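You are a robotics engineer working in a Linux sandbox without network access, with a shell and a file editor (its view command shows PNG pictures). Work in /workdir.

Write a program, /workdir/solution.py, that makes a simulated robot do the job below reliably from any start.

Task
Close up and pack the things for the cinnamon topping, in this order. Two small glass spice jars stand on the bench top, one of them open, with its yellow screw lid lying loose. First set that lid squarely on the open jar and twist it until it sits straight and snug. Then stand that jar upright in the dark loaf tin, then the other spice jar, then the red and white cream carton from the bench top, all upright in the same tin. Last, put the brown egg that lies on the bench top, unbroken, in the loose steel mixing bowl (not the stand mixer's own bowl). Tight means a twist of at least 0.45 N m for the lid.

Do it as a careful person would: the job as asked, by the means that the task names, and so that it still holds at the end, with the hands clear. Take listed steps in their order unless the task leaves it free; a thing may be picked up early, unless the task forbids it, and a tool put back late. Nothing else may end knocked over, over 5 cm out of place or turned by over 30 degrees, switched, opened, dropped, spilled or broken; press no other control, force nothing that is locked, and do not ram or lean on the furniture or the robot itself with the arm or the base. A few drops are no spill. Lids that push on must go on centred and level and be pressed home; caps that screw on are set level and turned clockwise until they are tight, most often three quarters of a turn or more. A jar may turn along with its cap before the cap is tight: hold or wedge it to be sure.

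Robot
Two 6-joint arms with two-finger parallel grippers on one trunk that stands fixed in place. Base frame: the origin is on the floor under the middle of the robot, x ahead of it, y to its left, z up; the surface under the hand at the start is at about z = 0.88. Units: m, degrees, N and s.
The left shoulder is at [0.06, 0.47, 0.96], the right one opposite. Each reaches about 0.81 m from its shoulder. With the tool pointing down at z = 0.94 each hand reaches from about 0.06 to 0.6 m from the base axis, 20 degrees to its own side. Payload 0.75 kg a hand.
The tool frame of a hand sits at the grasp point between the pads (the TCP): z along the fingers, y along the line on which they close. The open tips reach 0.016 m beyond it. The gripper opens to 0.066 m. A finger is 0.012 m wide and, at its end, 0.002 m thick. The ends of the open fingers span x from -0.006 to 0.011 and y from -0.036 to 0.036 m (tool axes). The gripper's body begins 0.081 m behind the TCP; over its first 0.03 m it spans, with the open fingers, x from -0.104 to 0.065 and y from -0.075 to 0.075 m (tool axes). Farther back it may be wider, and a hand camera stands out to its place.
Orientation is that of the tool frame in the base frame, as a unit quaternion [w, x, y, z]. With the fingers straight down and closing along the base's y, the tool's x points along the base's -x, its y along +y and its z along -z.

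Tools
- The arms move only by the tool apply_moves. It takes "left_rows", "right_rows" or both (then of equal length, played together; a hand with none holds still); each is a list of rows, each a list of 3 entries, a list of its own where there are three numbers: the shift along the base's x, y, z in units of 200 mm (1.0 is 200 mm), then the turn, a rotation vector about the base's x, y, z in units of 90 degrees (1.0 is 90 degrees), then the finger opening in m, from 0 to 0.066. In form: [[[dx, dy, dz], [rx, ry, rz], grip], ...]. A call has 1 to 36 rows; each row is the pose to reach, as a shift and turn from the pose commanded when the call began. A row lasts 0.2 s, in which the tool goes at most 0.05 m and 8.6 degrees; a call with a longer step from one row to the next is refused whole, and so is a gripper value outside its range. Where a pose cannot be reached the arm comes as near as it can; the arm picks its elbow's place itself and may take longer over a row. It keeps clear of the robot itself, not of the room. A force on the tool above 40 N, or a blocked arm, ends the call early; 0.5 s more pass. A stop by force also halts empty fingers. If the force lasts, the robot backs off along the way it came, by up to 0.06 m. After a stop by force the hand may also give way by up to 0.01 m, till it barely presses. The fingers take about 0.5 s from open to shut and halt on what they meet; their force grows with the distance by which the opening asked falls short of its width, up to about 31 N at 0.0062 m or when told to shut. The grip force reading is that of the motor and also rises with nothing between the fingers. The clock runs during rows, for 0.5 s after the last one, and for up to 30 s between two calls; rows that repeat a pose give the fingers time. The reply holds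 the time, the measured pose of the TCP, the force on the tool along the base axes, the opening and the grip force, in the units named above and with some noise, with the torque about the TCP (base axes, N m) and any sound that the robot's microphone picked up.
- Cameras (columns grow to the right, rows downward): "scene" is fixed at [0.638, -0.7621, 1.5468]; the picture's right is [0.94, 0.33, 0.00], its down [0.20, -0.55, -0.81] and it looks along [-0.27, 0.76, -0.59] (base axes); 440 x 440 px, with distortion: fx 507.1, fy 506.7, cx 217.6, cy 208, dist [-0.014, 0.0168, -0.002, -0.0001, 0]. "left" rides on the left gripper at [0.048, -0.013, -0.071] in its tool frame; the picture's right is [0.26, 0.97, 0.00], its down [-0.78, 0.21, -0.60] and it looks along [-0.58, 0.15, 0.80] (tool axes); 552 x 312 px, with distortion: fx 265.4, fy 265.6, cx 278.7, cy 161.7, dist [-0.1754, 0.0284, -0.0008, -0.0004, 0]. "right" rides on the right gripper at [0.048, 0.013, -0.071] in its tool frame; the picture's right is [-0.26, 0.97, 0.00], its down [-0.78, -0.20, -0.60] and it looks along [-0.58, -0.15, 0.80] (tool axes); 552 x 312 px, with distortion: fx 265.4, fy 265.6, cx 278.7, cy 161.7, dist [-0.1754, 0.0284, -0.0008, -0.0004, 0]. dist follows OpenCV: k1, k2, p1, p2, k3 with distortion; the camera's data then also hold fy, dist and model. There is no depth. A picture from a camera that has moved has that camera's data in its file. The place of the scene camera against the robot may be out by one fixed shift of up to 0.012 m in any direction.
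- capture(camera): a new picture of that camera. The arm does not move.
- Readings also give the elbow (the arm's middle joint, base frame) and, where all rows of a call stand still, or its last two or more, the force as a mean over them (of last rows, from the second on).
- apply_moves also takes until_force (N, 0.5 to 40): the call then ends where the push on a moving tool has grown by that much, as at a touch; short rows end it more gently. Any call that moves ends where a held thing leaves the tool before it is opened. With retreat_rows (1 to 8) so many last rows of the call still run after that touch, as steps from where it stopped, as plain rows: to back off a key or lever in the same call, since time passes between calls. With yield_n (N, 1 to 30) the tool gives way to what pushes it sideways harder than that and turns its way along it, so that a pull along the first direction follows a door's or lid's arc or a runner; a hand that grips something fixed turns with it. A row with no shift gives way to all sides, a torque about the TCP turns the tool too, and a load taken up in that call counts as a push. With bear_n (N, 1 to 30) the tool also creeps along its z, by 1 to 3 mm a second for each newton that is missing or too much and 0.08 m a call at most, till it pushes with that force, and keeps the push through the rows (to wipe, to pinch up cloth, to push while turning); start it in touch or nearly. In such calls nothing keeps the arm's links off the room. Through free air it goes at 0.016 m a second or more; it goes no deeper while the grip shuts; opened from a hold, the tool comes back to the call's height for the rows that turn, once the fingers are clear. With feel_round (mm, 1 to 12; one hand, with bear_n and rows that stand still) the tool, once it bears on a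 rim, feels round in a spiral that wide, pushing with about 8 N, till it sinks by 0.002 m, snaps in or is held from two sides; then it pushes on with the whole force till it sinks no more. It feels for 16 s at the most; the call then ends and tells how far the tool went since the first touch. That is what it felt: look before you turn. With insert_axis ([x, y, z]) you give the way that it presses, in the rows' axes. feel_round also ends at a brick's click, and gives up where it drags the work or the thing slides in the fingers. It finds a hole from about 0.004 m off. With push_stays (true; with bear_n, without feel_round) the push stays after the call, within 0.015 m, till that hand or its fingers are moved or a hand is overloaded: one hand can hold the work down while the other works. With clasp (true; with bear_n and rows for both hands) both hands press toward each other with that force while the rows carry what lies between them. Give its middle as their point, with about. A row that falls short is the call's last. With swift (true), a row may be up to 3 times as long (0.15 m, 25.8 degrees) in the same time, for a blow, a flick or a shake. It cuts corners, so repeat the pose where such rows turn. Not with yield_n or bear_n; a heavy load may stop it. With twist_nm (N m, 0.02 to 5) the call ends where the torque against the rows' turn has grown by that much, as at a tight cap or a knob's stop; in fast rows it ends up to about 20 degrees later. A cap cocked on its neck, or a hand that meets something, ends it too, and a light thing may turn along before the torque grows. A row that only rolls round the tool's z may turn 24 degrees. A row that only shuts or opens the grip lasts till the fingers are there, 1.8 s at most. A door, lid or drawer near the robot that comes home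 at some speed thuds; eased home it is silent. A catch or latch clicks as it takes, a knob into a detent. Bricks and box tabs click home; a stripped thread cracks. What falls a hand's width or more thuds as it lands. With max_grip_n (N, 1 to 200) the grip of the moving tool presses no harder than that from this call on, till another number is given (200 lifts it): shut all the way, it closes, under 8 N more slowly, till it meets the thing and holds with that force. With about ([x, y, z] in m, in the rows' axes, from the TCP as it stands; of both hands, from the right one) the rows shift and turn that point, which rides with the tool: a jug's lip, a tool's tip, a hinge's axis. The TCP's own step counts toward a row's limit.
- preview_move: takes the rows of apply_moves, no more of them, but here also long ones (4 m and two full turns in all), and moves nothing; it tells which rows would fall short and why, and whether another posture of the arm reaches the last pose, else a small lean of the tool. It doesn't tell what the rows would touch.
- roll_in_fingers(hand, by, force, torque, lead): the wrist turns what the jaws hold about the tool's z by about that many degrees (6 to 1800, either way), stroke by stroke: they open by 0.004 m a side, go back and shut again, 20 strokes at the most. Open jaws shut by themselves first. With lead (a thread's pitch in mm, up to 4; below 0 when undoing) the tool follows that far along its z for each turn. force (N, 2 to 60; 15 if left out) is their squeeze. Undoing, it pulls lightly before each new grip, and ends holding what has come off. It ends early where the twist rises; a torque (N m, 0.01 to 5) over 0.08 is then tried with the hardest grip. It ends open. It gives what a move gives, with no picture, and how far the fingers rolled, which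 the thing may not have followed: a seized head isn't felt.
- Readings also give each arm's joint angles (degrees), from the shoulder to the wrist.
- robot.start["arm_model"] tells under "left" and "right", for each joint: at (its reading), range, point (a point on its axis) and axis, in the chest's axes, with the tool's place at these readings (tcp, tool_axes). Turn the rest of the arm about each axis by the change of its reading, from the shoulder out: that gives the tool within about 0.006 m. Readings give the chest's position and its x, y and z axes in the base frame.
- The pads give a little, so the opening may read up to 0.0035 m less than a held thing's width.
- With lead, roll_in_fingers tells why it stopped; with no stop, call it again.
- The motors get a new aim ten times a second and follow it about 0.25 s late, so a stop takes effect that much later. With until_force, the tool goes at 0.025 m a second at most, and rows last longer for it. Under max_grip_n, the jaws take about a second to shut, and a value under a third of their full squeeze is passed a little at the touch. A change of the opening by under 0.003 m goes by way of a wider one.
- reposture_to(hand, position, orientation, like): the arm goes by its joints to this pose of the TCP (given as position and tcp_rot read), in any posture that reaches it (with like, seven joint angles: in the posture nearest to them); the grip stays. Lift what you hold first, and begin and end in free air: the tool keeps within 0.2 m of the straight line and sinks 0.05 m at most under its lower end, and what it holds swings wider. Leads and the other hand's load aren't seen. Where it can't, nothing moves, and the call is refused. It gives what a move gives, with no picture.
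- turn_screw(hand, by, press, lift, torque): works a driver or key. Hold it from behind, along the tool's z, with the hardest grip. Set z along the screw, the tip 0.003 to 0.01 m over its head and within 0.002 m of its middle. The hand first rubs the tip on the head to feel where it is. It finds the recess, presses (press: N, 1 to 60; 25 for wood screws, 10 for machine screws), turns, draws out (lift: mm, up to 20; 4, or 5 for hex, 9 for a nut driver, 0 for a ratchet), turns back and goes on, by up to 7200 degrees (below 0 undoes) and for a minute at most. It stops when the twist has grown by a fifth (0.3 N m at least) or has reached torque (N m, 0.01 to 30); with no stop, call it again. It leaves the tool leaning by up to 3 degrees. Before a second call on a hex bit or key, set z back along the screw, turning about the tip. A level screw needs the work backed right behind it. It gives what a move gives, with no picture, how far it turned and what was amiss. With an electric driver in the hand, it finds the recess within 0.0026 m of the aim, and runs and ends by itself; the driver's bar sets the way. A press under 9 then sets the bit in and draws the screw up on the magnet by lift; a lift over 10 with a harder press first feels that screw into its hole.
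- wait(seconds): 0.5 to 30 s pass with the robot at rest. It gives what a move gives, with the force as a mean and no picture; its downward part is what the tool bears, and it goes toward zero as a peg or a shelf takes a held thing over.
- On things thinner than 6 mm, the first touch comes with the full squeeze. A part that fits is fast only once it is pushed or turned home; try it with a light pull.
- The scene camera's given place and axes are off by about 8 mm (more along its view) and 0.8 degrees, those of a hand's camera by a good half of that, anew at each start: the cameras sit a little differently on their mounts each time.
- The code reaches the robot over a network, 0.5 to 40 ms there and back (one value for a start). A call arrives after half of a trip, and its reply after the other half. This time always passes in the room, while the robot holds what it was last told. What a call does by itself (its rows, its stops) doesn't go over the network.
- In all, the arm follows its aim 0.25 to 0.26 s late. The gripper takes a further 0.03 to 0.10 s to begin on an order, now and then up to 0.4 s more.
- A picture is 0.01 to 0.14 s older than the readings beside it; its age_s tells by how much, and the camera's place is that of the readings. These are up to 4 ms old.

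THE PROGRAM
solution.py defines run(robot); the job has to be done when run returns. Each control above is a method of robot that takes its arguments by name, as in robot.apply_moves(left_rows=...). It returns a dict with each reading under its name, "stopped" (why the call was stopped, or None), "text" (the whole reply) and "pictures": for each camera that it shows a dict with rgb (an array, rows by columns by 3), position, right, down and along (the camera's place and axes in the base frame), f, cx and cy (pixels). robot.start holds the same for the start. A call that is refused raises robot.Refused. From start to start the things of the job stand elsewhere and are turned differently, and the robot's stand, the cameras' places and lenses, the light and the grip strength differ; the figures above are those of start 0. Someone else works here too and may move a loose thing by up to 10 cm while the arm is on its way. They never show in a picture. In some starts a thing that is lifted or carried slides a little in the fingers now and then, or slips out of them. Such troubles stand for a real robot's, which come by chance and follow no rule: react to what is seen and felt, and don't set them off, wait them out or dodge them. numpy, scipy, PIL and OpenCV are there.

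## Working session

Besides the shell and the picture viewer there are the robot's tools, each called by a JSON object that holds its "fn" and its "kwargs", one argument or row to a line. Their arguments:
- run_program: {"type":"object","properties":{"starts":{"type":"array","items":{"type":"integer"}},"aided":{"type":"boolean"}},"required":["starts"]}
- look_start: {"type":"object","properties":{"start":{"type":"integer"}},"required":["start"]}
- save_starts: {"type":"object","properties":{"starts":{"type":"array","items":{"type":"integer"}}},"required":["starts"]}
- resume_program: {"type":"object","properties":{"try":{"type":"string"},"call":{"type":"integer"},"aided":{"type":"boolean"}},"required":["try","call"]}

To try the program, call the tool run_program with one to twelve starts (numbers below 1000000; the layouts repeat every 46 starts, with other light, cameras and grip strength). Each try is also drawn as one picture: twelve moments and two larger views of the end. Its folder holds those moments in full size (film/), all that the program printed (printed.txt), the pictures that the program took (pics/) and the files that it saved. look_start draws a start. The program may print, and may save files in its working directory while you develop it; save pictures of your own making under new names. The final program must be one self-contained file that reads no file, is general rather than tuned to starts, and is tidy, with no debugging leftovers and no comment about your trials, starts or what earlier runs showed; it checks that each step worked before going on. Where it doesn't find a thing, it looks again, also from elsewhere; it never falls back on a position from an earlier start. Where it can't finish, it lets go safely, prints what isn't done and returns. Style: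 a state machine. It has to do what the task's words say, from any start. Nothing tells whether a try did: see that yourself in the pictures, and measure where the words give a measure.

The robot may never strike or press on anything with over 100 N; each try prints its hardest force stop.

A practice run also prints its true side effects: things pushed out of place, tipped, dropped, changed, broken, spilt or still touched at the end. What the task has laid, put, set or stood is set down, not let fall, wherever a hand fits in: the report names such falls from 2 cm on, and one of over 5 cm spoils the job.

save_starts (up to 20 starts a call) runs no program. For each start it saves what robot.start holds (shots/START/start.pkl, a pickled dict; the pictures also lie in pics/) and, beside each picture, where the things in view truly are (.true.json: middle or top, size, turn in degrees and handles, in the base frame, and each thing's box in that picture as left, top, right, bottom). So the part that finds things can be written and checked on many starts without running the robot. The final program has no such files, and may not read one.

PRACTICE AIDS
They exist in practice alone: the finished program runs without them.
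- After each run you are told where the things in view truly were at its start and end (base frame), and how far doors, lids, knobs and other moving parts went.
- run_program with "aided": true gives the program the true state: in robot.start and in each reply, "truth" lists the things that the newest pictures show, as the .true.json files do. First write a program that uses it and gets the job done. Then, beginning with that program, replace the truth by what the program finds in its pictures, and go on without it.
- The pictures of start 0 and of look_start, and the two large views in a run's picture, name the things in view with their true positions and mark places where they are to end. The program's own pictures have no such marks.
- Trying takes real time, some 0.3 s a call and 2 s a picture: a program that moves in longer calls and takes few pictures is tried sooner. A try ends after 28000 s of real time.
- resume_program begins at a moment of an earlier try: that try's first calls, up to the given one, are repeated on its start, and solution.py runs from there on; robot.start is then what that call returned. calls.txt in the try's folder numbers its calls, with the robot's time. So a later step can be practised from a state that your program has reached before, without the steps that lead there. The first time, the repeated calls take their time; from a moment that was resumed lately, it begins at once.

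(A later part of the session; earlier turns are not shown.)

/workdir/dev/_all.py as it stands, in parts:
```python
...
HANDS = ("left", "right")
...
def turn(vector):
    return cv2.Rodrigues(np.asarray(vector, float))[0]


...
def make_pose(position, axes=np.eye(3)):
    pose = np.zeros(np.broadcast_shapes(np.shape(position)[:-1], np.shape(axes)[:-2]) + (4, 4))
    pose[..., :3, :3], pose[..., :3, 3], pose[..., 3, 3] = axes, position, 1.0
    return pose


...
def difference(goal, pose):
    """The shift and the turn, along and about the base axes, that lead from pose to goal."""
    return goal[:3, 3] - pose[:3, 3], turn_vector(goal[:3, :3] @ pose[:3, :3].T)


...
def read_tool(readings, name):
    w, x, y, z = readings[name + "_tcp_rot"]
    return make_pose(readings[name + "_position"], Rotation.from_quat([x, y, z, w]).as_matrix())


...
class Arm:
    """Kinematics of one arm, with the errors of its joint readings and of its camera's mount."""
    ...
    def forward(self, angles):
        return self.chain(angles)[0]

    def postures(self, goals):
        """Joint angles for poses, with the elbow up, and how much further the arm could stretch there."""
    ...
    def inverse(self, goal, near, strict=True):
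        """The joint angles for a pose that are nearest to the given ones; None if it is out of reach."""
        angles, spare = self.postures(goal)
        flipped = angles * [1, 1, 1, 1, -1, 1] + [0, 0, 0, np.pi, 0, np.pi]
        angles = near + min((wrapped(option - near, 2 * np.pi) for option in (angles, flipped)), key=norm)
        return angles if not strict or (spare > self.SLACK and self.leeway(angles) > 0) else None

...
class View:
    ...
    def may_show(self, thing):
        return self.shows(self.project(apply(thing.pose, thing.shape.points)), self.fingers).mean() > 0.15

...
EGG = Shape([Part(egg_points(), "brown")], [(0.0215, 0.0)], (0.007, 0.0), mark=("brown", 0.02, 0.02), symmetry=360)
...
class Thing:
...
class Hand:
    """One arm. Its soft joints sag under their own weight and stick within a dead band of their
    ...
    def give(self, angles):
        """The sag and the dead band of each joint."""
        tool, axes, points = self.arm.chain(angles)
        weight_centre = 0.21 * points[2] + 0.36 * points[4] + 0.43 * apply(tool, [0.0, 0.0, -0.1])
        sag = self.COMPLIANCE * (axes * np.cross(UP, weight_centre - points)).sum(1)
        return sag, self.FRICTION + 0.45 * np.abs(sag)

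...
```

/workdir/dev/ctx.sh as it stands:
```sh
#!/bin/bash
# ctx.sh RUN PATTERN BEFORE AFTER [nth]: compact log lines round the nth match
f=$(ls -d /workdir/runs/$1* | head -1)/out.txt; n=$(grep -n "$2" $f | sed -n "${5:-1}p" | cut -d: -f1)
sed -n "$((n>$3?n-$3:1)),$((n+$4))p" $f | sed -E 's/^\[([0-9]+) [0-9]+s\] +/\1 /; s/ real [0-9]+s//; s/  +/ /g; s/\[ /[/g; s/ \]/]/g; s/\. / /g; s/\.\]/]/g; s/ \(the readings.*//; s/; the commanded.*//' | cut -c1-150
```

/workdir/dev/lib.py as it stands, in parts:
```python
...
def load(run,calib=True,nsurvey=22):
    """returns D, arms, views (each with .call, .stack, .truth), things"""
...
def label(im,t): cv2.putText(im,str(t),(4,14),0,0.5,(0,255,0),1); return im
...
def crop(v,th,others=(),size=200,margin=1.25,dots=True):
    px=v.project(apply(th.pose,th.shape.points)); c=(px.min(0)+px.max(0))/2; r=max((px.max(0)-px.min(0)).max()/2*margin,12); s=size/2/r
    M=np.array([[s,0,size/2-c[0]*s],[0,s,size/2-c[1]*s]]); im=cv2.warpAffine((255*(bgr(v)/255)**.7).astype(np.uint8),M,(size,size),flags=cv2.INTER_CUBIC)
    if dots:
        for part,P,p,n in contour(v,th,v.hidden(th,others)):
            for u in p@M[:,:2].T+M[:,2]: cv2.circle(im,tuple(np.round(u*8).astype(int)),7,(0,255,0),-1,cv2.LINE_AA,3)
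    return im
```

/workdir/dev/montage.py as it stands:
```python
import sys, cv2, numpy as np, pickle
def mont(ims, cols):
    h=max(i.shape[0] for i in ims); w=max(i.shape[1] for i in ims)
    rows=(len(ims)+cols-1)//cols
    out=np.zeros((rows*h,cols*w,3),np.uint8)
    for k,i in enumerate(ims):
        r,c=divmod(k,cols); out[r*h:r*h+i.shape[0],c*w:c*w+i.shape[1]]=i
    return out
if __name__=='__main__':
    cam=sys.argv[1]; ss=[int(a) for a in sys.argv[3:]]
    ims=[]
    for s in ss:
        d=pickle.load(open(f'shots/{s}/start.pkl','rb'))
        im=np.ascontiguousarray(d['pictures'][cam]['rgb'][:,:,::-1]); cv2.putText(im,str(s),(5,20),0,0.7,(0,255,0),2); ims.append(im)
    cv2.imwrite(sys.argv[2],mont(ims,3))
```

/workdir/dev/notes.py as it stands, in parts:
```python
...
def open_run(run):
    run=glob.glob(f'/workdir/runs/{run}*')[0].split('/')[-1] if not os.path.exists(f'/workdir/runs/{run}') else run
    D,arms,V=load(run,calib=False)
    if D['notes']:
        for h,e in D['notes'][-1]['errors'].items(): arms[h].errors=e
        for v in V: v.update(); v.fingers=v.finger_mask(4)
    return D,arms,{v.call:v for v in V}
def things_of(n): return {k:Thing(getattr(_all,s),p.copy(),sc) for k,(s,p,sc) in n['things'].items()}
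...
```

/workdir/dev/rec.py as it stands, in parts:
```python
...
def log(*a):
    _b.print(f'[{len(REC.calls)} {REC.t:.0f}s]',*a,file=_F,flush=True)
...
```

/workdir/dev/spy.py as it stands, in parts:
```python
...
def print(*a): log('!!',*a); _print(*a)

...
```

View /workdir/m1.png

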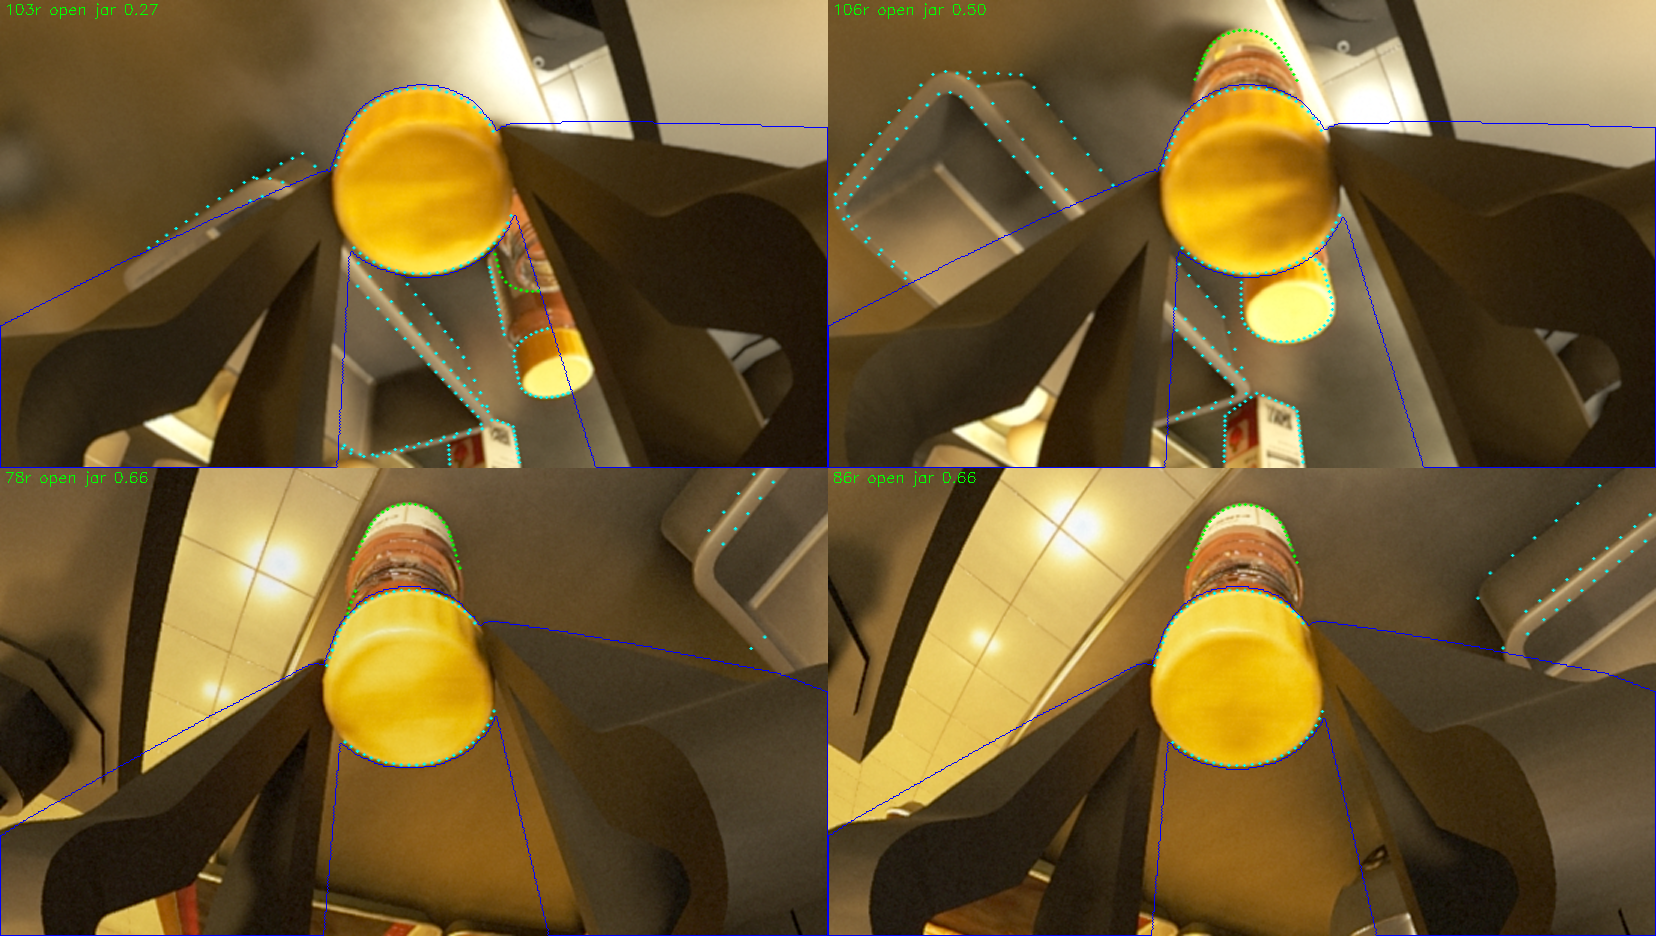

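```bash
cd /workdir/dev && cat > t20.py <<'EOF'
from lib import *
def moves(run):
    D=pickle.load(open(f'/workdir/runs/{run}/log.pkl','rb')); out={}
    for h in HANDS:
        arm=Arm(h,D['start']); rd=D['start']; q=np.radians(rd[h+'_joint angles'])[Arm.JOINTS]; cmd=read_tool(rd,h); R=[]
        q=arm.inverse(cmd,q,False); lastq=q; H=Hand.__new__(Hand); H.arm=arm
        for k,(n,kw,r,st) in enumerate(D['calls']):
            if n!='apply_moves' or h+'_rows' not in kw: continue
            path=[lastq]
            for s,t,g in kw[h+'_rows']:
                P=make_pose(cmd[:3,3]+np.array(s)*.2,turn(np.array(t)*np.pi/2)@cmd[:3,:3]); path.append(arm.inverse(P,path[-1],False))
            qa=arm.inverse(read_tool(r,h),np.radians(r[h+'_joint angles'])[Arm.JOINTS],False)
            cmd=read_tool(r,h) if r['stopped'] else P; lastq=qa if r['stopped'] else path[-1]
            R.append(dict(k=k+1,aim=path[-1],q=qa,dq=qa-q,path=np.array(path),stop=r['stopped'],st=st,w=r[h+'_width'],g=kw[h+'_rows'][-1][2],sag=H.give(qa)[0],band=H.give(qa)[1],spare=arm.postures(P)[1],z=P[2,3])); q=qa
        out[h]=R
    return out
if __name__=='__main__':
  for run in ['021_start%d'%s for s in (0,1,3,5,7,10,12)]+['019_start6']:
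    M=moves(run); line=run[4:].ljust(8)
    for h,R in M.items():
        for j in (0,1,2,4):
            X=[];Y=[]
            for m in R:
                p=m['path'][:,j]; d=np.diff(p); d=d[np.abs(d)>1e-5]
                if m['stop'] or m['g']==0 or len(d)<1 or abs(m['dq'][j])<np.radians(.3): continue
                s=np.sign(d[-1]); tail=0
                for x in d[::-1]:
                    if np.sign(x)!=s: break
                    tail+=abs(x)
                if tail<3*m['band'][j] : continue
                X.append([1,m['sag'][j]*57.3,-s*m['band'][j]*57.3]); Y.append((m['q'][j]-m['aim'][j])*57.3)
            X=np.array(X);Y=np.array(Y); c=np.linalg.lstsq(X,Y,rcond=None)[0]; e=Y-X@c
            line+=f" {h[0]}{j}:{c[0]:5.2f} "+(f"{c[1]:.2f} " if j in(1,2) else '')+f"b{c[2]:.2f} ±{e.std():.2f}"
    print(line)
EOF
python3 t20.py
```

```text
start0   l0:-0.28 b-0.48 ±0.81 l1:-0.38 1.08 b1.31 ±0.30 l2:-0.04 1.00 b1.10 ±0.58 l4: 0.21 b1.28 ±0.53 r0:-0.49 b-0.52 ±0.83 r1: 0.86 0.05 b1.45 ±1.00 r2: 5.61 -18.66 b1.35 ±1.47 r4: 1.53 b1.11 ±1.41
start1   l0:-0.17 b-0.64 ±0.80 l1:-0.16 0.82 b1.04 ±0.50 l2:-0.63 2.27 b1.55 ±0.87 l4: 0.17 b1.69 ±0.60 r0:-0.56 b-0.57 ±0.85 r1: 0.05 0.46 b1.24 ±0.69 r2: 2.46 -6.40 b1.71 ±1.23 r4: 0.20 b1.46 ±1.10
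start3   l0:-1.65 b-2.10 ±1.47 l1: 1.45 -1.10 b0.66 ±0.70 l2:-4.07 8.51 b1.26 ±1.39 l4: 1.56 b2.55 ±1.20 r0:-0.73 b1.86 ±0.87 r1: 1.18 0.24 b1.10 ±0.93 r2:-12.08 28.92 b2.26 ±1.46 r4: 1.51 b1.26 ±1.28
start5   l0:-0.17 b0.12 ±0.78 l1:-0.17 1.01 b1.15 ±0.38 l2: 1.32 -2.51 b1.24 ±0.71 l4:-0.12 b1.44 ±0.63 r0:-0.11 b0.81 ±0.72 r1: 0.83 0.24 b1.26 ±0.89 r2: 6.73 -21.77 b0.89 ±1.33 r4: 1.36 b2.23 ±1.33
start7   l0:-0.21 b0.40 ±0.64 l1: 0.00 0.96 b1.26 ±0.45 l2:-0.04 1.10 b1.31 ±0.51 l4:-0.02 b1.62 ±0.38 r0: 0.00 b1.00 ±1.00 r1: 0.99 0.20 b0.71 ±1.11 r2: 1.83 -9.39 b-0.03 ±1.93 r4: 1.96 b1.59 ±1.88
start10  l0:-1.61 b-3.76 ±1.77 l1: 0.78 -0.83 b1.31 ±1.00 l2: 3.54 -7.78 b3.43 ±2.18 l4: 0.47 b3.68 ±1.83 r0:-0.60 b1.70 ±0.92 r1: 1.42 -0.33 b1.09 ±0.74 r2:-4.54 9.19 b1.46 ±1.33 r4: 1.21 b2.37 ±1.13
start12  l0:-0.18 b-0.09 ±0.61 l1:-0.16 0.75 b1.14 ±0.50 l2: 6.86 -17.29 b1.27 ±1.03 l4:-0.03 b1.92 ±0.69 r0:-0.61 b1.20 ±0.88 r1: 1.01 -0.00 b1.38 ±0.79 r2:-2.84 5.69 b2.07 ±1.24 r4: 0.86 b1.93 ±1.11
start6   l0:-1.10 b-2.61 ±1.09 l1: 0.77 -0.32 b1.23 ±0.46 l2: 3.26 -8.62 b2.23 ±1.14 l4: 1.01 b0.80 ±0.84 r0:-0.34 b-0.50 ±0.70 r1: 1.43 -0.55 b0.90 ±0.71 r2:-4.60 10.74 b1.25 ±1.25 r4: 1.20 b1.38 ±1.15
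```

```bash
cd /workdir/dev && python3 - <<'EOF'
from t20 import *
M=moves('021_start0'); D=pickle.load(open('/workdir/runs/021_start0/log.pkl','rb')); arm=Arm('right',D['start'])
for m in M['right'][:34]:
    d=difference(arm.forward(m['q']),arm.forward(m['aim']))
    print(m['k'],len(m['path']),m['st'][2][:7].ljust(7),(d[0]*1000).round(0),np.degrees(d[1]).round(1),np.degrees(m['q']-m['aim']).round(1),np.degrees(m['sag'][1:3]).round(1),np.sign(m['dq'].round(3)).astype(int))
EOF
```

```text
1 23 g       [ 1. -2.  3.] [0.5 1.6 0.6] [-1.8  1.4 -1.6  1.4  2.4 -1.1] [0.3 0.4] [-1 -1  1  1 -1 -1]
25 31 g       [-2. -2.  3.] [-0.5 -0.8 -0.2] [ 1.3  0.1 -0.6 -1.5  1.2  0.3] [0.5 0.3] [ 1  1 -1 -1  1  1]
27 19 g       [-4. -3. -0.] [-0.5 -0.4  0.3] [ 0.2 -1.6  2.6 -0.6 -1.1  0.1] [1.3 0.4] [-1  1 -1  1 -1 -1]
29 11 g       [  5.   1. -12.] [-0.5  1.1 -0.3] [-0.1  1.1  0.5 -0.1 -0.4  0.1] [1.1 0.4] [-1 -1  1  1 -1 -1]
31 17 g       [-1. -2.  3.] [0.5 0.3 0.6] [-0.6 -0.3 -0.2  1.2  0.1 -0.8] [1.2 0.3] [ 1  1 -1 -1  1 -1]
33 8 g       [-2. -1.  6.] [ 0.6 -0.   0.3] [-0.1 -0.5 -0.4  0.5  0.3 -0.3] [1.3 0.4] [ 1  1  1 -1 -1  1]
35 15 g       [-1. -1.  2.] [ 0.2 -0.6  0.4] [ 0.  -1.3  1.9 -0.2 -1.2 -0.4] [1.4 0.3] [-1  1 -1  1  1  1]
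37 16 g       [-0.  6. -9.] [-1.5 -0.1  0.1] [ 0.4  1.7 -0.6 -0.4  0.4 -0.1] [1.2 0.4] [ 1 -1  1 -1 -1  1]
39 16 g       [ 4.  3. -5.] [-0.4  0.9 -0.4] [-0.2  1.3 -0.7  0.4  0.3  0.4] [1.1 0.3] [-1 -1  1  1  1 -1]
41 19 g       [ 1.  2. -4.] [-0.9  1.9  0.2] [-0.9  1.3 -1.3  1.6  1.2 -1.4] [0.8 0.4] [ 1 -1  1 -1 -1 -1]
43 22 g       [-2. -2.  1.] [-0.1  1.5  0.2] [-0.4  0.8 -1.6  1.   2.2  0. ] [1.2 0.3] [-1  1 -1  1  1 -1]
45 17 g       [ 5.  6. -5.] [-0.3  1.5  0.4] [-0.7  2.3 -2.2  1.3  1.1 -0.4] [0.9 0.3] [ 1 -1  1 -1 -1  1]
47 22 g       [ 2. -3.  3.] [0.5 1.4 0.4] [-1.9  1.4 -1.5  1.3  2.3 -1.2] [0.3 0.4] [-1 -1  1  1 -1 -1]
49 18 g       [-4. -5.  4.] [0.4 0.8 0.2] [-0.6 -1.2  0.6  1.2  0.9 -1. ] [1.1 0.4] [ 1  1 -1 -1 -1  1]
51 4 g       [-3. -2.  7.] [1.1 0.4 0.2] [-0.5 -1.1  0.3  1.3  0.5 -1. ] [1.1 0.4] [-1  1  0  1 -1 -1]
52 10 g       [-1. -2.  6.] [0.9 0.5 0.2] [-0.6 -0.9  0.2  1.5  0.6 -1.5] [1.2 0.4] [ 1  1  1 -1 -1  1]
53 4 g       [ -3.  -1. -13.] [-0.5  2.   0.4] [-0.4  1.2  0.5  1.5  0.1 -1.4] [1.2 0.4] [-1 -1  1 -1 -1 -1]
54 4 g       [ -4.  -5. -17.] [-1.1  2.5  0.4] [-0.6  1.5  0.9  1.3  0.3 -1.5] [1.2 0.4] [-1 -1 -1 -1  1  1]
55 3 g       [ -4.  -4. -16.] [-0.8  2.3  0.3] [-0.5  1.3  0.8  1.4  0.1 -1.4] [1.2 0.4] [ 1 -1  0  1 -1  1]
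56 6 g       [ -4.  -5. -20.] [-1.2  2.7  0.2] [-0.6  1.3  1.5  1.3 -0.  -1.2] [1.2 0.4] [ 0 -1 -1  0  1 -1]
59 18 g       [ 0. -5. -1.] [ 0.1  1.1 -0.1] [-0.7 -0.6  1.2  1.3 -0.2 -0.9] [1.3 0.4] [ 1  1 -1 -1  1  1]
62 4 g       [  2.  -2. -16.] [-1.4  1.8 -0. ] [-0.7  1.7  0.2  1.3  0.2 -1. ] [1.3 0.4] [ 1  1  1 -1  1 -1]
63 4 g       [  0.  -2. -18.] [-2.   1.8  0.2] [-0.5  1.9  0.2  1.   0.5 -0.9] [1.3 0.4] [ 1 -1  1 -1 -1  1]
64 5 g       [-2. -2.  4.] [0.5 0.7 0.2] [-0.3 -0.8  0.4  1.1  0.3 -0.9] [1.3 0.4] [-1  0  1  1 -1 -1]
65 4 g       [-2. -5.  0.] [0.2 0.8 0.3] [-0.5 -0.9  1.3  1.1 -0.2 -1. ] [1.3 0.4] [ 1  1  0 -1 -1  1]
66 7 g       [ 0. -2.  9.] [1.  0.4 0.2] [-0.5 -1.1  0.1  1.2  0.3 -1.1] [1.3 0.4] [-1  1  1  1 -1 -1]
67 5 g       [ 1. -0. 14.] [1.8 0.2 0.2] [-0.6 -1.6  0.1  1.4  0.  -1.3] [1.3 0.4] [ 0 -1  1  0 -1  1]
68 2 let_go  [-1. -4. -6.] [-0.6  1.   0.1] [-0.4  0.1  0.9  0.9  0.1 -0.8] [1.3 0.4] [ 1  0 -1 -1  1  1]
69 3 g       [-2. -4. -6.] [-0.4  1.3  0.1] [-0.4 -0.   1.   1.3 -0.1 -1. ] [1.3 0.4] [ 0 -1  1  1 -1 -1]
70 8 g       [ -1.  -3. -21.] [-1.9  1.9 -0. ] [-0.4  1.3  1.5  1.  -0.3 -0.5] [1.3 0.4] [ 0 -1 -1 -1  1  1]
72 25 g       [ 6. -2.  4.] [0.6 1.6 0.2] [-1.2  2.2 -2.1  0.9  1.9 -0.2] [0.4 0.4] [-1 -1  1  1  1 -1]
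75 24 g       [-3. -3.  4.] [ 0.4  0.9 -0. ] [-0.4 -0.9  0.5  1.   0.5 -0.6] [1.2 0.4] [ 1  1 -1 -1 -1  1]
77 4 g       [-4. -3.  5.] [0.5 0.8 0.3] [-0.2 -1.1  0.7  1.   0.4 -0.7] [1.2 0.4] [-1  1 -1  1  1 -1]
78 9 g       [-2. -1.  7.] [0.8 0.8 0.2] [-0.3 -1.1  0.3  1.2  0.6 -1.1] [1.2 0.3] [-1  1  1 -1 -1  1]
```

```bash
cd /workdir/dev && ./ctx.sh 021_start1 "SEARCH egg" 3 0; grep "find egg" ../runs/021_start1/out.txt | head -3; ./ctx.sh 021_start3 "SEARCH egg" 8 0;  grep -h "track egg" ../runs/021_start{0,5,7,10,12}/out.txt | cut -c1-100; python3 - <<'EOF'
from notes import *
import _all
ims=[]
for run,nmax in (('021_start1',1),('021_start3',0),('021_start5',0),('021_start12',0)):
    D,arms,V=open_run(run); N=[n for n in D['notes'] if n['name']=='egg' and n['kind']=='track']
    inb=[n for n in N if n['pose'][0,3]>.6 and n['call']>200][:1]
    for n in [n for n in N if n['score']<.25][:nmax]+inb:
        T=things_of(n); th=Thing(EGG,n['pose']); oth=[t for k,t in T.items() if k!='egg']
        vs=sorted([v for c,v in V.items() if n['call']-6<c<n['call']+22 and v.may_show(th)],key=lambda v:v.call)[:7]
        ims+=[label(crop(v,th,oth,230,2.5),f"{run[4:]} {v.call}{v.arm.name[0]} {n['score']:.2f}") for v in vs]
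cv2.imwrite('../m1.png',mont(ims[:28],7))
EOF
```

```text
80 sight open jar [80] d [3.7 -5.6 0.5] [0.2887 -0.0506 0.8832] tilt0 s0.22 NOT SEEN
81 track open jar [81] d [1 -1 -0] 0.50 wide [2 -2 -1] 0.48
81 track egg [81] d [-3 -1 0] 0.25 wide [-3 -3 -0] 0.24
81 SEARCH egg
[47 97s]    find egg 22 [ 0.3516 -0.2203  0.8832] tilt0 s0.71
[85 181s]    find egg 2 NOT FOUND
[102 217s]    find egg 10 NOT FOUND
215 r [0.6412 -0.2277 0.9259] err [0 0.4 -1] 0.3 F [12 4 5] w 0.0375 
216 r [0.641 -0.226 0.9156] err [-0.2 2.1 4.7] 0.5 F [34 14 5] w 0.0375 press 
218 grip r 0.0515 w 0.0513 0.1 [0.6401 -0.2251 0.9154] 
219 r [0.6383 -0.2276 1.0361] err [-0.2 1.5 -0.8] 0.4 F [33 14 10] w 0.0513 
219 == review egg
220 truth egg [0.652, -0.239, 0.904] 142.0 99
221 r [0.27 -0.3803 1.1728] err [0.1 -0.3 2.8] 0.6 F [6 4 9] w 0.0513 
223 track egg [220] d [-3 0 3] 0.10 wide [5 -15 4] 0.32
223 SEARCH egg
[272 471s]    track egg [269] d [ 0. -2.  2.] 0.40 wide [ 1. -2.  2.] 0.36
[221 390s]    track egg [217] d [-1. -1. -1.] 0.33 wide [ -4. -17.   0.] 0.32
[268 459s]    track egg [265] d [ 4. -4. -0.] 0.28 wide [-0. -5.  2.] 0.27
[167 321s]    track egg [166] d [ 1. -2.  1.] 0.34 wide [ 1. -4. -1.] 0.30
[182 344s]    track egg [179] d [ 2. -0.  2.] 0.36 wide [ 0. -8. -3.] 0.31
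[205 378s]    track egg [201] d [ 3. -2.  1.] 0.27 wide [ 3. -2.  1.] 0.27
[257 473s]    track egg [254] d [-2.  1.  3.] 0.15 wide [-8. -3.  4.] 0.28
[273 500s]    track egg [270] d [-2.  1.  3.] 0.16 wide [-8. -3.  3.] 0.23
[251 456s]    track egg [248] d [1. 2. 1.] 0.25 wide [19. -6. -1.] 0.25
```

View /workdir/m1.png

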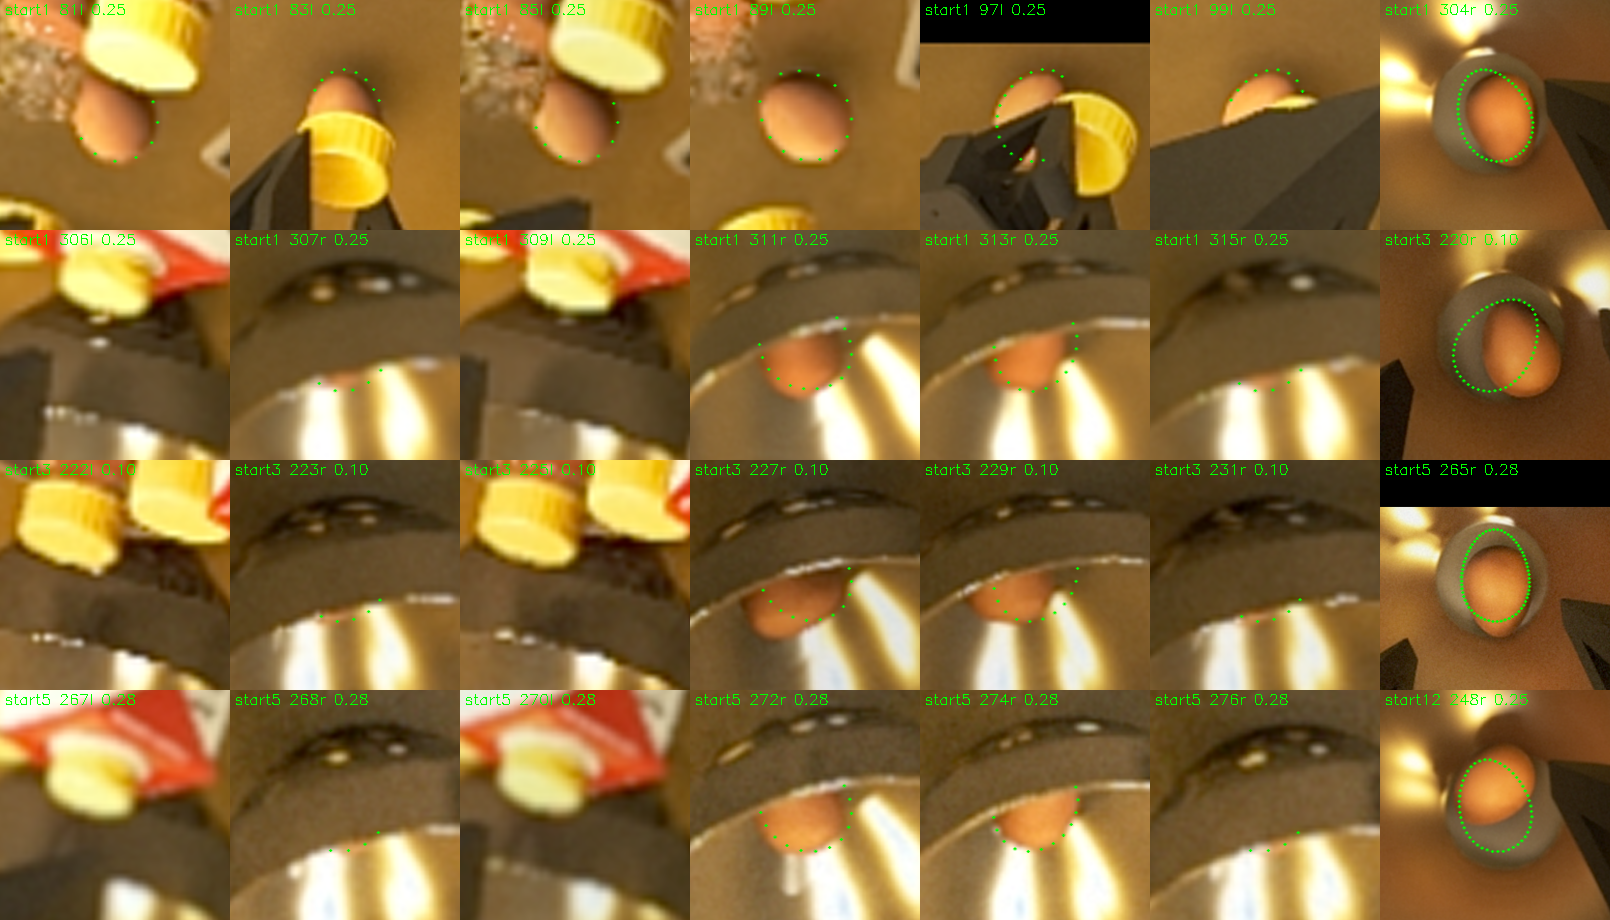

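```bash
cd /workdir && ls && wc -l src/* && cat dev/b.sh && cat src/p1_base.py
```

```text
a.png
dev
m1.png
m2.png
pics
runs
shots
solution.py
src
start0
  290 src/p1_base.py
   71 src/p2_calib.py
  100 src/p3_shapes.py
  194 src/p4_vision.py
  113 src/p5_hand.py
  358 src/p6_plan.py
  143 src/p7_scout.py
  419 src/p8_job.py
 1688 total
#!/bin/bash
# b.sh: build the program with recorder and spy;  b.sh final: without
cd /workdir
if [ "$1" = final ]; then cat src/p[1-9]*.py > solution.py; else cat src/p[1-9]*.py dev/rec.py dev/spy.py $1 > solution.py; fi
python3 -c "import solution" && python3 -m pyflakes solution.py 2>/dev/null | head
"""Cap the open spice jar, pack both jars and the cream carton in the loaf tin, put the egg in the bowl.

The program first calibrates both arms from their own cameras, then finds the things by fitting their
known shapes to the pictures, and works through the job as a state machine in which every state
checks its result. All poses are true poses in the base frame unless they are called "read".
"""
import collections
import contextlib
import itertools

import cv2
import numpy as np
from scipy.spatial.transform import Rotation

HANDS = ("left", "right")
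UP = np.array([0.0, 0.0, 1.0])
BENCH = 0.88
OPEN = 0.066
TABLE = 81


# ---------------------------------------------------------------------------------------------
# Geometry: a pose is a 4 x 4 matrix, and many helpers also take stacks of them
# ---------------------------------------------------------------------------------------------

def turn(vector):
    return cv2.Rodrigues(np.asarray(vector, float))[0]


def turn_vector(matrix):
    return Rotation.from_matrix(matrix).as_rotvec()


def make_pose(position, axes=np.eye(3)):
    pose = np.zeros(np.broadcast_shapes(np.shape(position)[:-1], np.shape(axes)[:-2]) + (4, 4))
    pose[..., :3, :3], pose[..., :3, 3], pose[..., 3, 3] = axes, position, 1.0
    return pose


def nearest_rotation(matrix):
    u, _, vt = np.linalg.svd(matrix)
    return u @ vt


def tool_axes(heading, lean, roll=0.0):
    """Fingers leaning from straight down toward a heading, the hand camera on the trailing side."""
    return Rotation.from_euler("ZYZ", [heading, 180.0 - lean, roll], degrees=True).as_matrix()


def apply(pose, points):
    return np.asarray(points) @ pose[:3, :3].T + pose[:3, 3]


def shifted(pose, shift):
    return make_pose(pose[..., :3, 3] + shift, pose[..., :3, :3])


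def backed(tool, distance):
    return shifted(tool, -distance * tool[..., :3, 2])


def yawed(degrees):
    return turn(UP * np.radians(degrees))


def difference(goal, pose):
    """The shift and the turn, along and about the base axes, that lead from pose to goal."""
    return goal[:3, 3] - pose[:3, 3], turn_vector(goal[:3, :3] @ pose[:3, :3].T)


def between(start, end, step, step_degrees):
    """Evenly spaced poses after start, up to and with end."""
    shift, rotation = difference(end, start)
    count = int(np.ceil(max(norm(shift) / step, np.degrees(norm(rotation)) / step_degrees, 1e-6)))
    return [make_pose(start[:3, 3] + shift * k / count, turn(rotation * k / count) @ start[:3, :3])
            for k in range(1, count + 1)]


def norm(vectors):
    return np.linalg.norm(vectors, axis=-1)


def unit(vectors):
    return vectors / np.maximum(norm(vectors), 1e-12)[..., None]


def bearing(vector):
    return np.degrees(np.arctan2(vector[1], vector[0]))


def toward(heading):
    return np.array([np.cos(np.radians(heading)), np.sin(np.radians(heading)), 0.0])


def wrapped(degrees, period=360.0):
    return (degrees + period / 2) % period - period / 2


def ring(radius, height, count=36):
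    angles = np.arange(count) * 2 * np.pi / count
    return np.stack([radius * np.cos(angles), radius * np.sin(angles), np.full(count, height)], 1)


# ---------------------------------------------------------------------------------------------
# The model of an arm and of its camera
# ---------------------------------------------------------------------------------------------

def read_tool(readings, name):
    w, x, y, z = readings[name + "_tcp_rot"]
    return make_pose(readings[name + "_position"], Rotation.from_quat([x, y, z, w]).as_matrix())


def read_camera(picture):
    axes = np.stack([picture["right"], picture["down"], picture["along"]], 1)
    return make_pose(picture["position"], nearest_rotation(axes))


class Arm:
    """Kinematics of one arm, with the errors of its joint readings and of its camera's mount."""

    JOINTS = [0, 1, 3, 4, 5, 6]
    SLACK = 0.003
    ERROR_SPREAD = np.r_[np.radians([0.35, 0.35, 0.35, 1.8, 1.8, 2.5]), [0.003] * 3, np.radians([0.35] * 3)]

    def __init__(self, name, start):
        model, chest = start["arm_model"][name], np.array(start["chest position"])
        self.name = name
        self.zero = np.radians(model["at"])[self.JOINTS]
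        self.limits = np.radians(model["range"])[self.JOINTS] + np.radians([3.0, -3.0])
        self.points = np.array(model["point"])[self.JOINTS] + chest
        self.axes = unit(np.array(model["axis"])[self.JOINTS])
        self.tool = make_pose(model["tcp"] + chest, nearest_rotation(np.array(model["tool_axes"]).T))
        self.tool, self.axes, self.points = self.chain(np.zeros(6))
        self.zero = np.zeros(6)
        self.shoulder = self.points[1]
        self.mount = np.linalg.inv(read_tool(start, name)) @ read_camera(start["pictures"][name])
        self.errors = np.zeros(12)

    def chain(self, angles):
        """The tool's pose, and the axis and a point of each joint."""
        pose, axes, points = np.eye(4), [], []
        for axis, point, angle in zip(self.axes, self.points, angles - self.zero):
            axes.append(pose[:3, :3] @ axis)
            points.append(apply(pose, point))
            rotation = turn(axis * angle)
            pose = pose @ make_pose(point - rotation @ point, rotation)
        return pose @ self.tool, np.array(axes), np.array(points)

    def forward(self, angles):
        return self.chain(angles)[0]

    def postures(self, goals):
        """Joint angles for poses, with the elbow up, and how much further the arm could stretch there."""
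        upper, lower = self.points[2] - self.shoulder, self.points[4] - self.points[2]
        axes = goals[..., :3, :3] @ self.tool[:3, :3].T
        wrist = goals[..., :3, 3] + axes @ (self.points[4] - self.tool[:3, 3]) - self.shoulder
        a, b = norm(upper), norm(lower)
        c = np.clip(norm(wrist), 0.1, a + b - 1e-9)
        heading, rise = np.arctan2(wrist[..., 1], wrist[..., 0]), np.arcsin(unit(wrist)[..., 2])
        pitch = np.arctan2(upper[2], upper[0]) - rise - np.arccos((a * a + c * c - b * b) / (2 * a * c))
        forearm = np.arctan2(lower[2], lower[0]) - rise + np.arccos((b * b + c * c - a * a) / (2 * b * c))
        rest = Rotation.from_euler("YZ", -np.stack([forearm, heading], -1)).as_matrix() @ axes
        roll, bend = np.arctan2(rest[..., 1, 2], rest[..., 0, 2]), np.arccos(np.clip(rest[..., 2, 2], -1, 1))
        spin = np.arctan2(rest[..., 1, 0] - rest[..., 0, 1], rest[..., 0, 0] + rest[..., 1, 1]) - roll
        angles = np.stack([heading, pitch, forearm - pitch, roll, bend, wrapped(spin, 2 * np.pi)], -1)
        return angles * np.sign(self.axes.sum(1)), a + b - norm(wrist)

    def inverse(self, goal, near, strict=True):
        """The joint angles for a pose that are nearest to the given ones; None if it is out of reach."""
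        angles, spare = self.postures(goal)
        flipped = angles * [1, 1, 1, 1, -1, 1] + [0, 0, 0, np.pi, 0, np.pi]
        angles = near + min((wrapped(option - near, 2 * np.pi) for option in (angles, flipped)), key=norm)
        return angles if not strict or (spare > self.SLACK and self.leeway(angles) > 0) else None

    def leeway(self, angles):
        """How near the joints come to their limits."""
        return np.minimum(angles - self.limits[:, 0], self.limits[:, 1] - angles).min(-1)

    def correction(self, read_angles):
        """What turns a pose that is read at these joint angles into the true one."""
        return self.forward(read_angles + self.errors[:6]) @ np.linalg.inv(self.forward(read_angles))

    def mount_error(self):
        return make_pose(self.errors[6:9], turn(self.errors[9:]))


def ramp(values, low, high):
    return np.clip((values - low) / (high - low), 0.0, 1.0)


def colour_maps(rgb):
    """How well each pixel fits each colour. The tint is about zero for grey things in warm light."""
    red, green, blue = np.log(rgb + 8).transpose(2, 0, 1)
    tint, light = red - green - 0.29 * (green - blue) - 0.08, rgb[..., 0]
    clipped = 0.22 * ramp(light, 225, 252) * ramp(rgb[..., 1], 220, 195)
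    return {"yellow": ramp(tint, -0.08, -0.18) * ramp(green - blue, 0.3, 0.55) * ramp(light, 50, 100),
            "brown": ramp(tint + clipped, 0.04, 0.16) * ramp(tint, 0.75, 0.55) * ramp(light, 80, 140),
            "red": ramp(tint, 0.4, 0.7) * ramp(light, 25, 50)}


class View:
    """A picture of a hand camera, with the camera's true pose."""

    def __init__(self, picture, arm, read_angles, opening):
        self.arm, self.read_angles, self.opening = arm, read_angles, opening
        self.rgb = np.asarray(picture["rgb"])
        self.lens = np.array([[picture["f"], 0, picture["cx"]],
                              [0, picture.get("fy", picture["f"]), picture["cy"]], [0, 0, 1]])
        self.distortion = np.asarray(picture.get("dist", np.zeros(5)), float)
        self.read_pose = read_camera(picture)
        self.update()
        smooth = cv2.GaussianBlur(self.rgb.astype(np.float32), (0, 0), 0.7)
        self.channels = smooth @ np.float32([[0.4, 1.5, 0.0], [0.45, -1.5, 0.8], [0.15, 0.0, -0.8]])
        self.colours = colour_maps(smooth)
        self.fingers, self.other_hand = self.finger_mask(4), []

    def update(self):
        seat = self.arm.correction(self.read_angles) @ self.read_pose
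        self.pose = seat @ self.arm.mount_error()
        self.position = self.pose[:3, 3]
        self.tool = seat @ np.linalg.inv(self.arm.mount)

    def project(self, points):
        """Pixels of points; those behind or far beside the camera land outside the picture."""
        local = (np.asarray(points) - self.position) @ self.pose[:3, :3]
        flat = local[..., :2] / np.maximum(local[..., 2:], 1e-4)
        flat = flat * np.minimum(1.0, 2.5 / np.maximum(norm(flat), 1e-9))[..., None]
        x, y = flat[..., 0], flat[..., 1]
        k1, k2, p1, p2, k3 = self.distortion
        r2 = x * x + y * y
        radial = 1 + r2 * (k1 + r2 * (k2 + r2 * k3))
        u = x * radial + 2 * p1 * x * y + p2 * (r2 + 2 * x * x)
        v = y * radial + p1 * (r2 + 2 * y * y) + 2 * p2 * x * y
        return np.stack([u, v], -1) * np.diag(self.lens)[:2] + self.lens[:2, 2]

    def local_rays(self, pixels):
        flat = cv2.undistortPointsIter(np.asarray(pixels, float).reshape(-1, 1, 2), self.lens, self.distortion,
                                       None, None, (cv2.TERM_CRITERIA_COUNT, 40, 0)).reshape(-1, 2)
        return unit(np.c_[flat, np.ones(len(flat))])

    def at_height(self, pixels, height):
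        """Where the rays through these pixels cross a level plane."""
        rays = self.local_rays(pixels) @ self.pose[:3, :3].T
        return self.position + rays * ((height - self.position[2]) / np.minimum(rays[:, 2], -1e-3))[:, None]

    def outline(self, points, margin=0):
        """Mask of what the convex body with these points covers."""
        mask = np.zeros(self.rgb.shape[:2], np.uint8)
        hull = cv2.convexHull(np.round(self.project(points)).astype(np.int32))
        cv2.fillConvexPoly(mask, hull, 1)
        if margin:
            cv2.polylines(mask, [hull], True, 1, 2 * margin)
        return mask > 0

    def finger_mask(self, margin):
        gap = self.opening / 2 + 0.0015
        return np.any([self.outline(apply(self.tool, (block + [0, gap, 0]) * [1, side, 1]), margin)
                       for side in (-1, 1) for block in FINGER_BLOCKS], 0)

    def shows(self, pixels, blocked):
        """Which of the pixels lie in the picture and are not blocked."""
        spots = np.clip(np.round(pixels).astype(int), 2, np.array(blocked.shape[::-1]) - 3)
        return (norm(spots - pixels) < 1) & ~blocked[spots[..., 1], spots[..., 0]]

    def may_show(self, thing):
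        return self.shows(self.project(apply(thing.pose, thing.shape.points)), self.fingers).mean() > 0.15

    def hidden(self, thing, others):
        """Mask of the fingers, and of the other hand and the other things where they stand before a thing."""
        mask = self.fingers.copy()
        for points in self.other_hand:
            if norm(points.mean(0) - self.position) < norm(thing.middle() - self.position) - 0.02:
                mask |= self.outline(points, 8)
        for other in filter(self.may_show, others):
            points = apply(other.pose, other.shape.points)
            if other.holds(thing):
                mask |= self.outline(points) & ~self.outline(apply(other.pose, other.shape.parts[1].points))
            elif thing.holds(other) or norm(other.middle() - self.position) < norm(thing.middle() - self.position):
                mask |= self.outline(points, 2) & (thing.pose[2, 3] < points[:, 2].max() - 0.015)
        return mask


def finger_block(*sections):
    """Points of a piece of a finger, between sections of (z, lowest x, highest x, thickness)."""
    return np.array([[x, y, z] for z, x_low, x_high, thickness in np.linspace(*sections, 5)
                     for x in (x_low, x_high) for y in (0.0, thickness)])


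FINGER_BLOCKS = [finger_block((0.016, -0.006, 0.006, 0.002), (-0.045, -0.019, 0.026, 0.020)),
                 finger_block((-0.045, -0.019, 0.026, 0.020), (-0.085, -0.030, 0.026, 0.035))]
```

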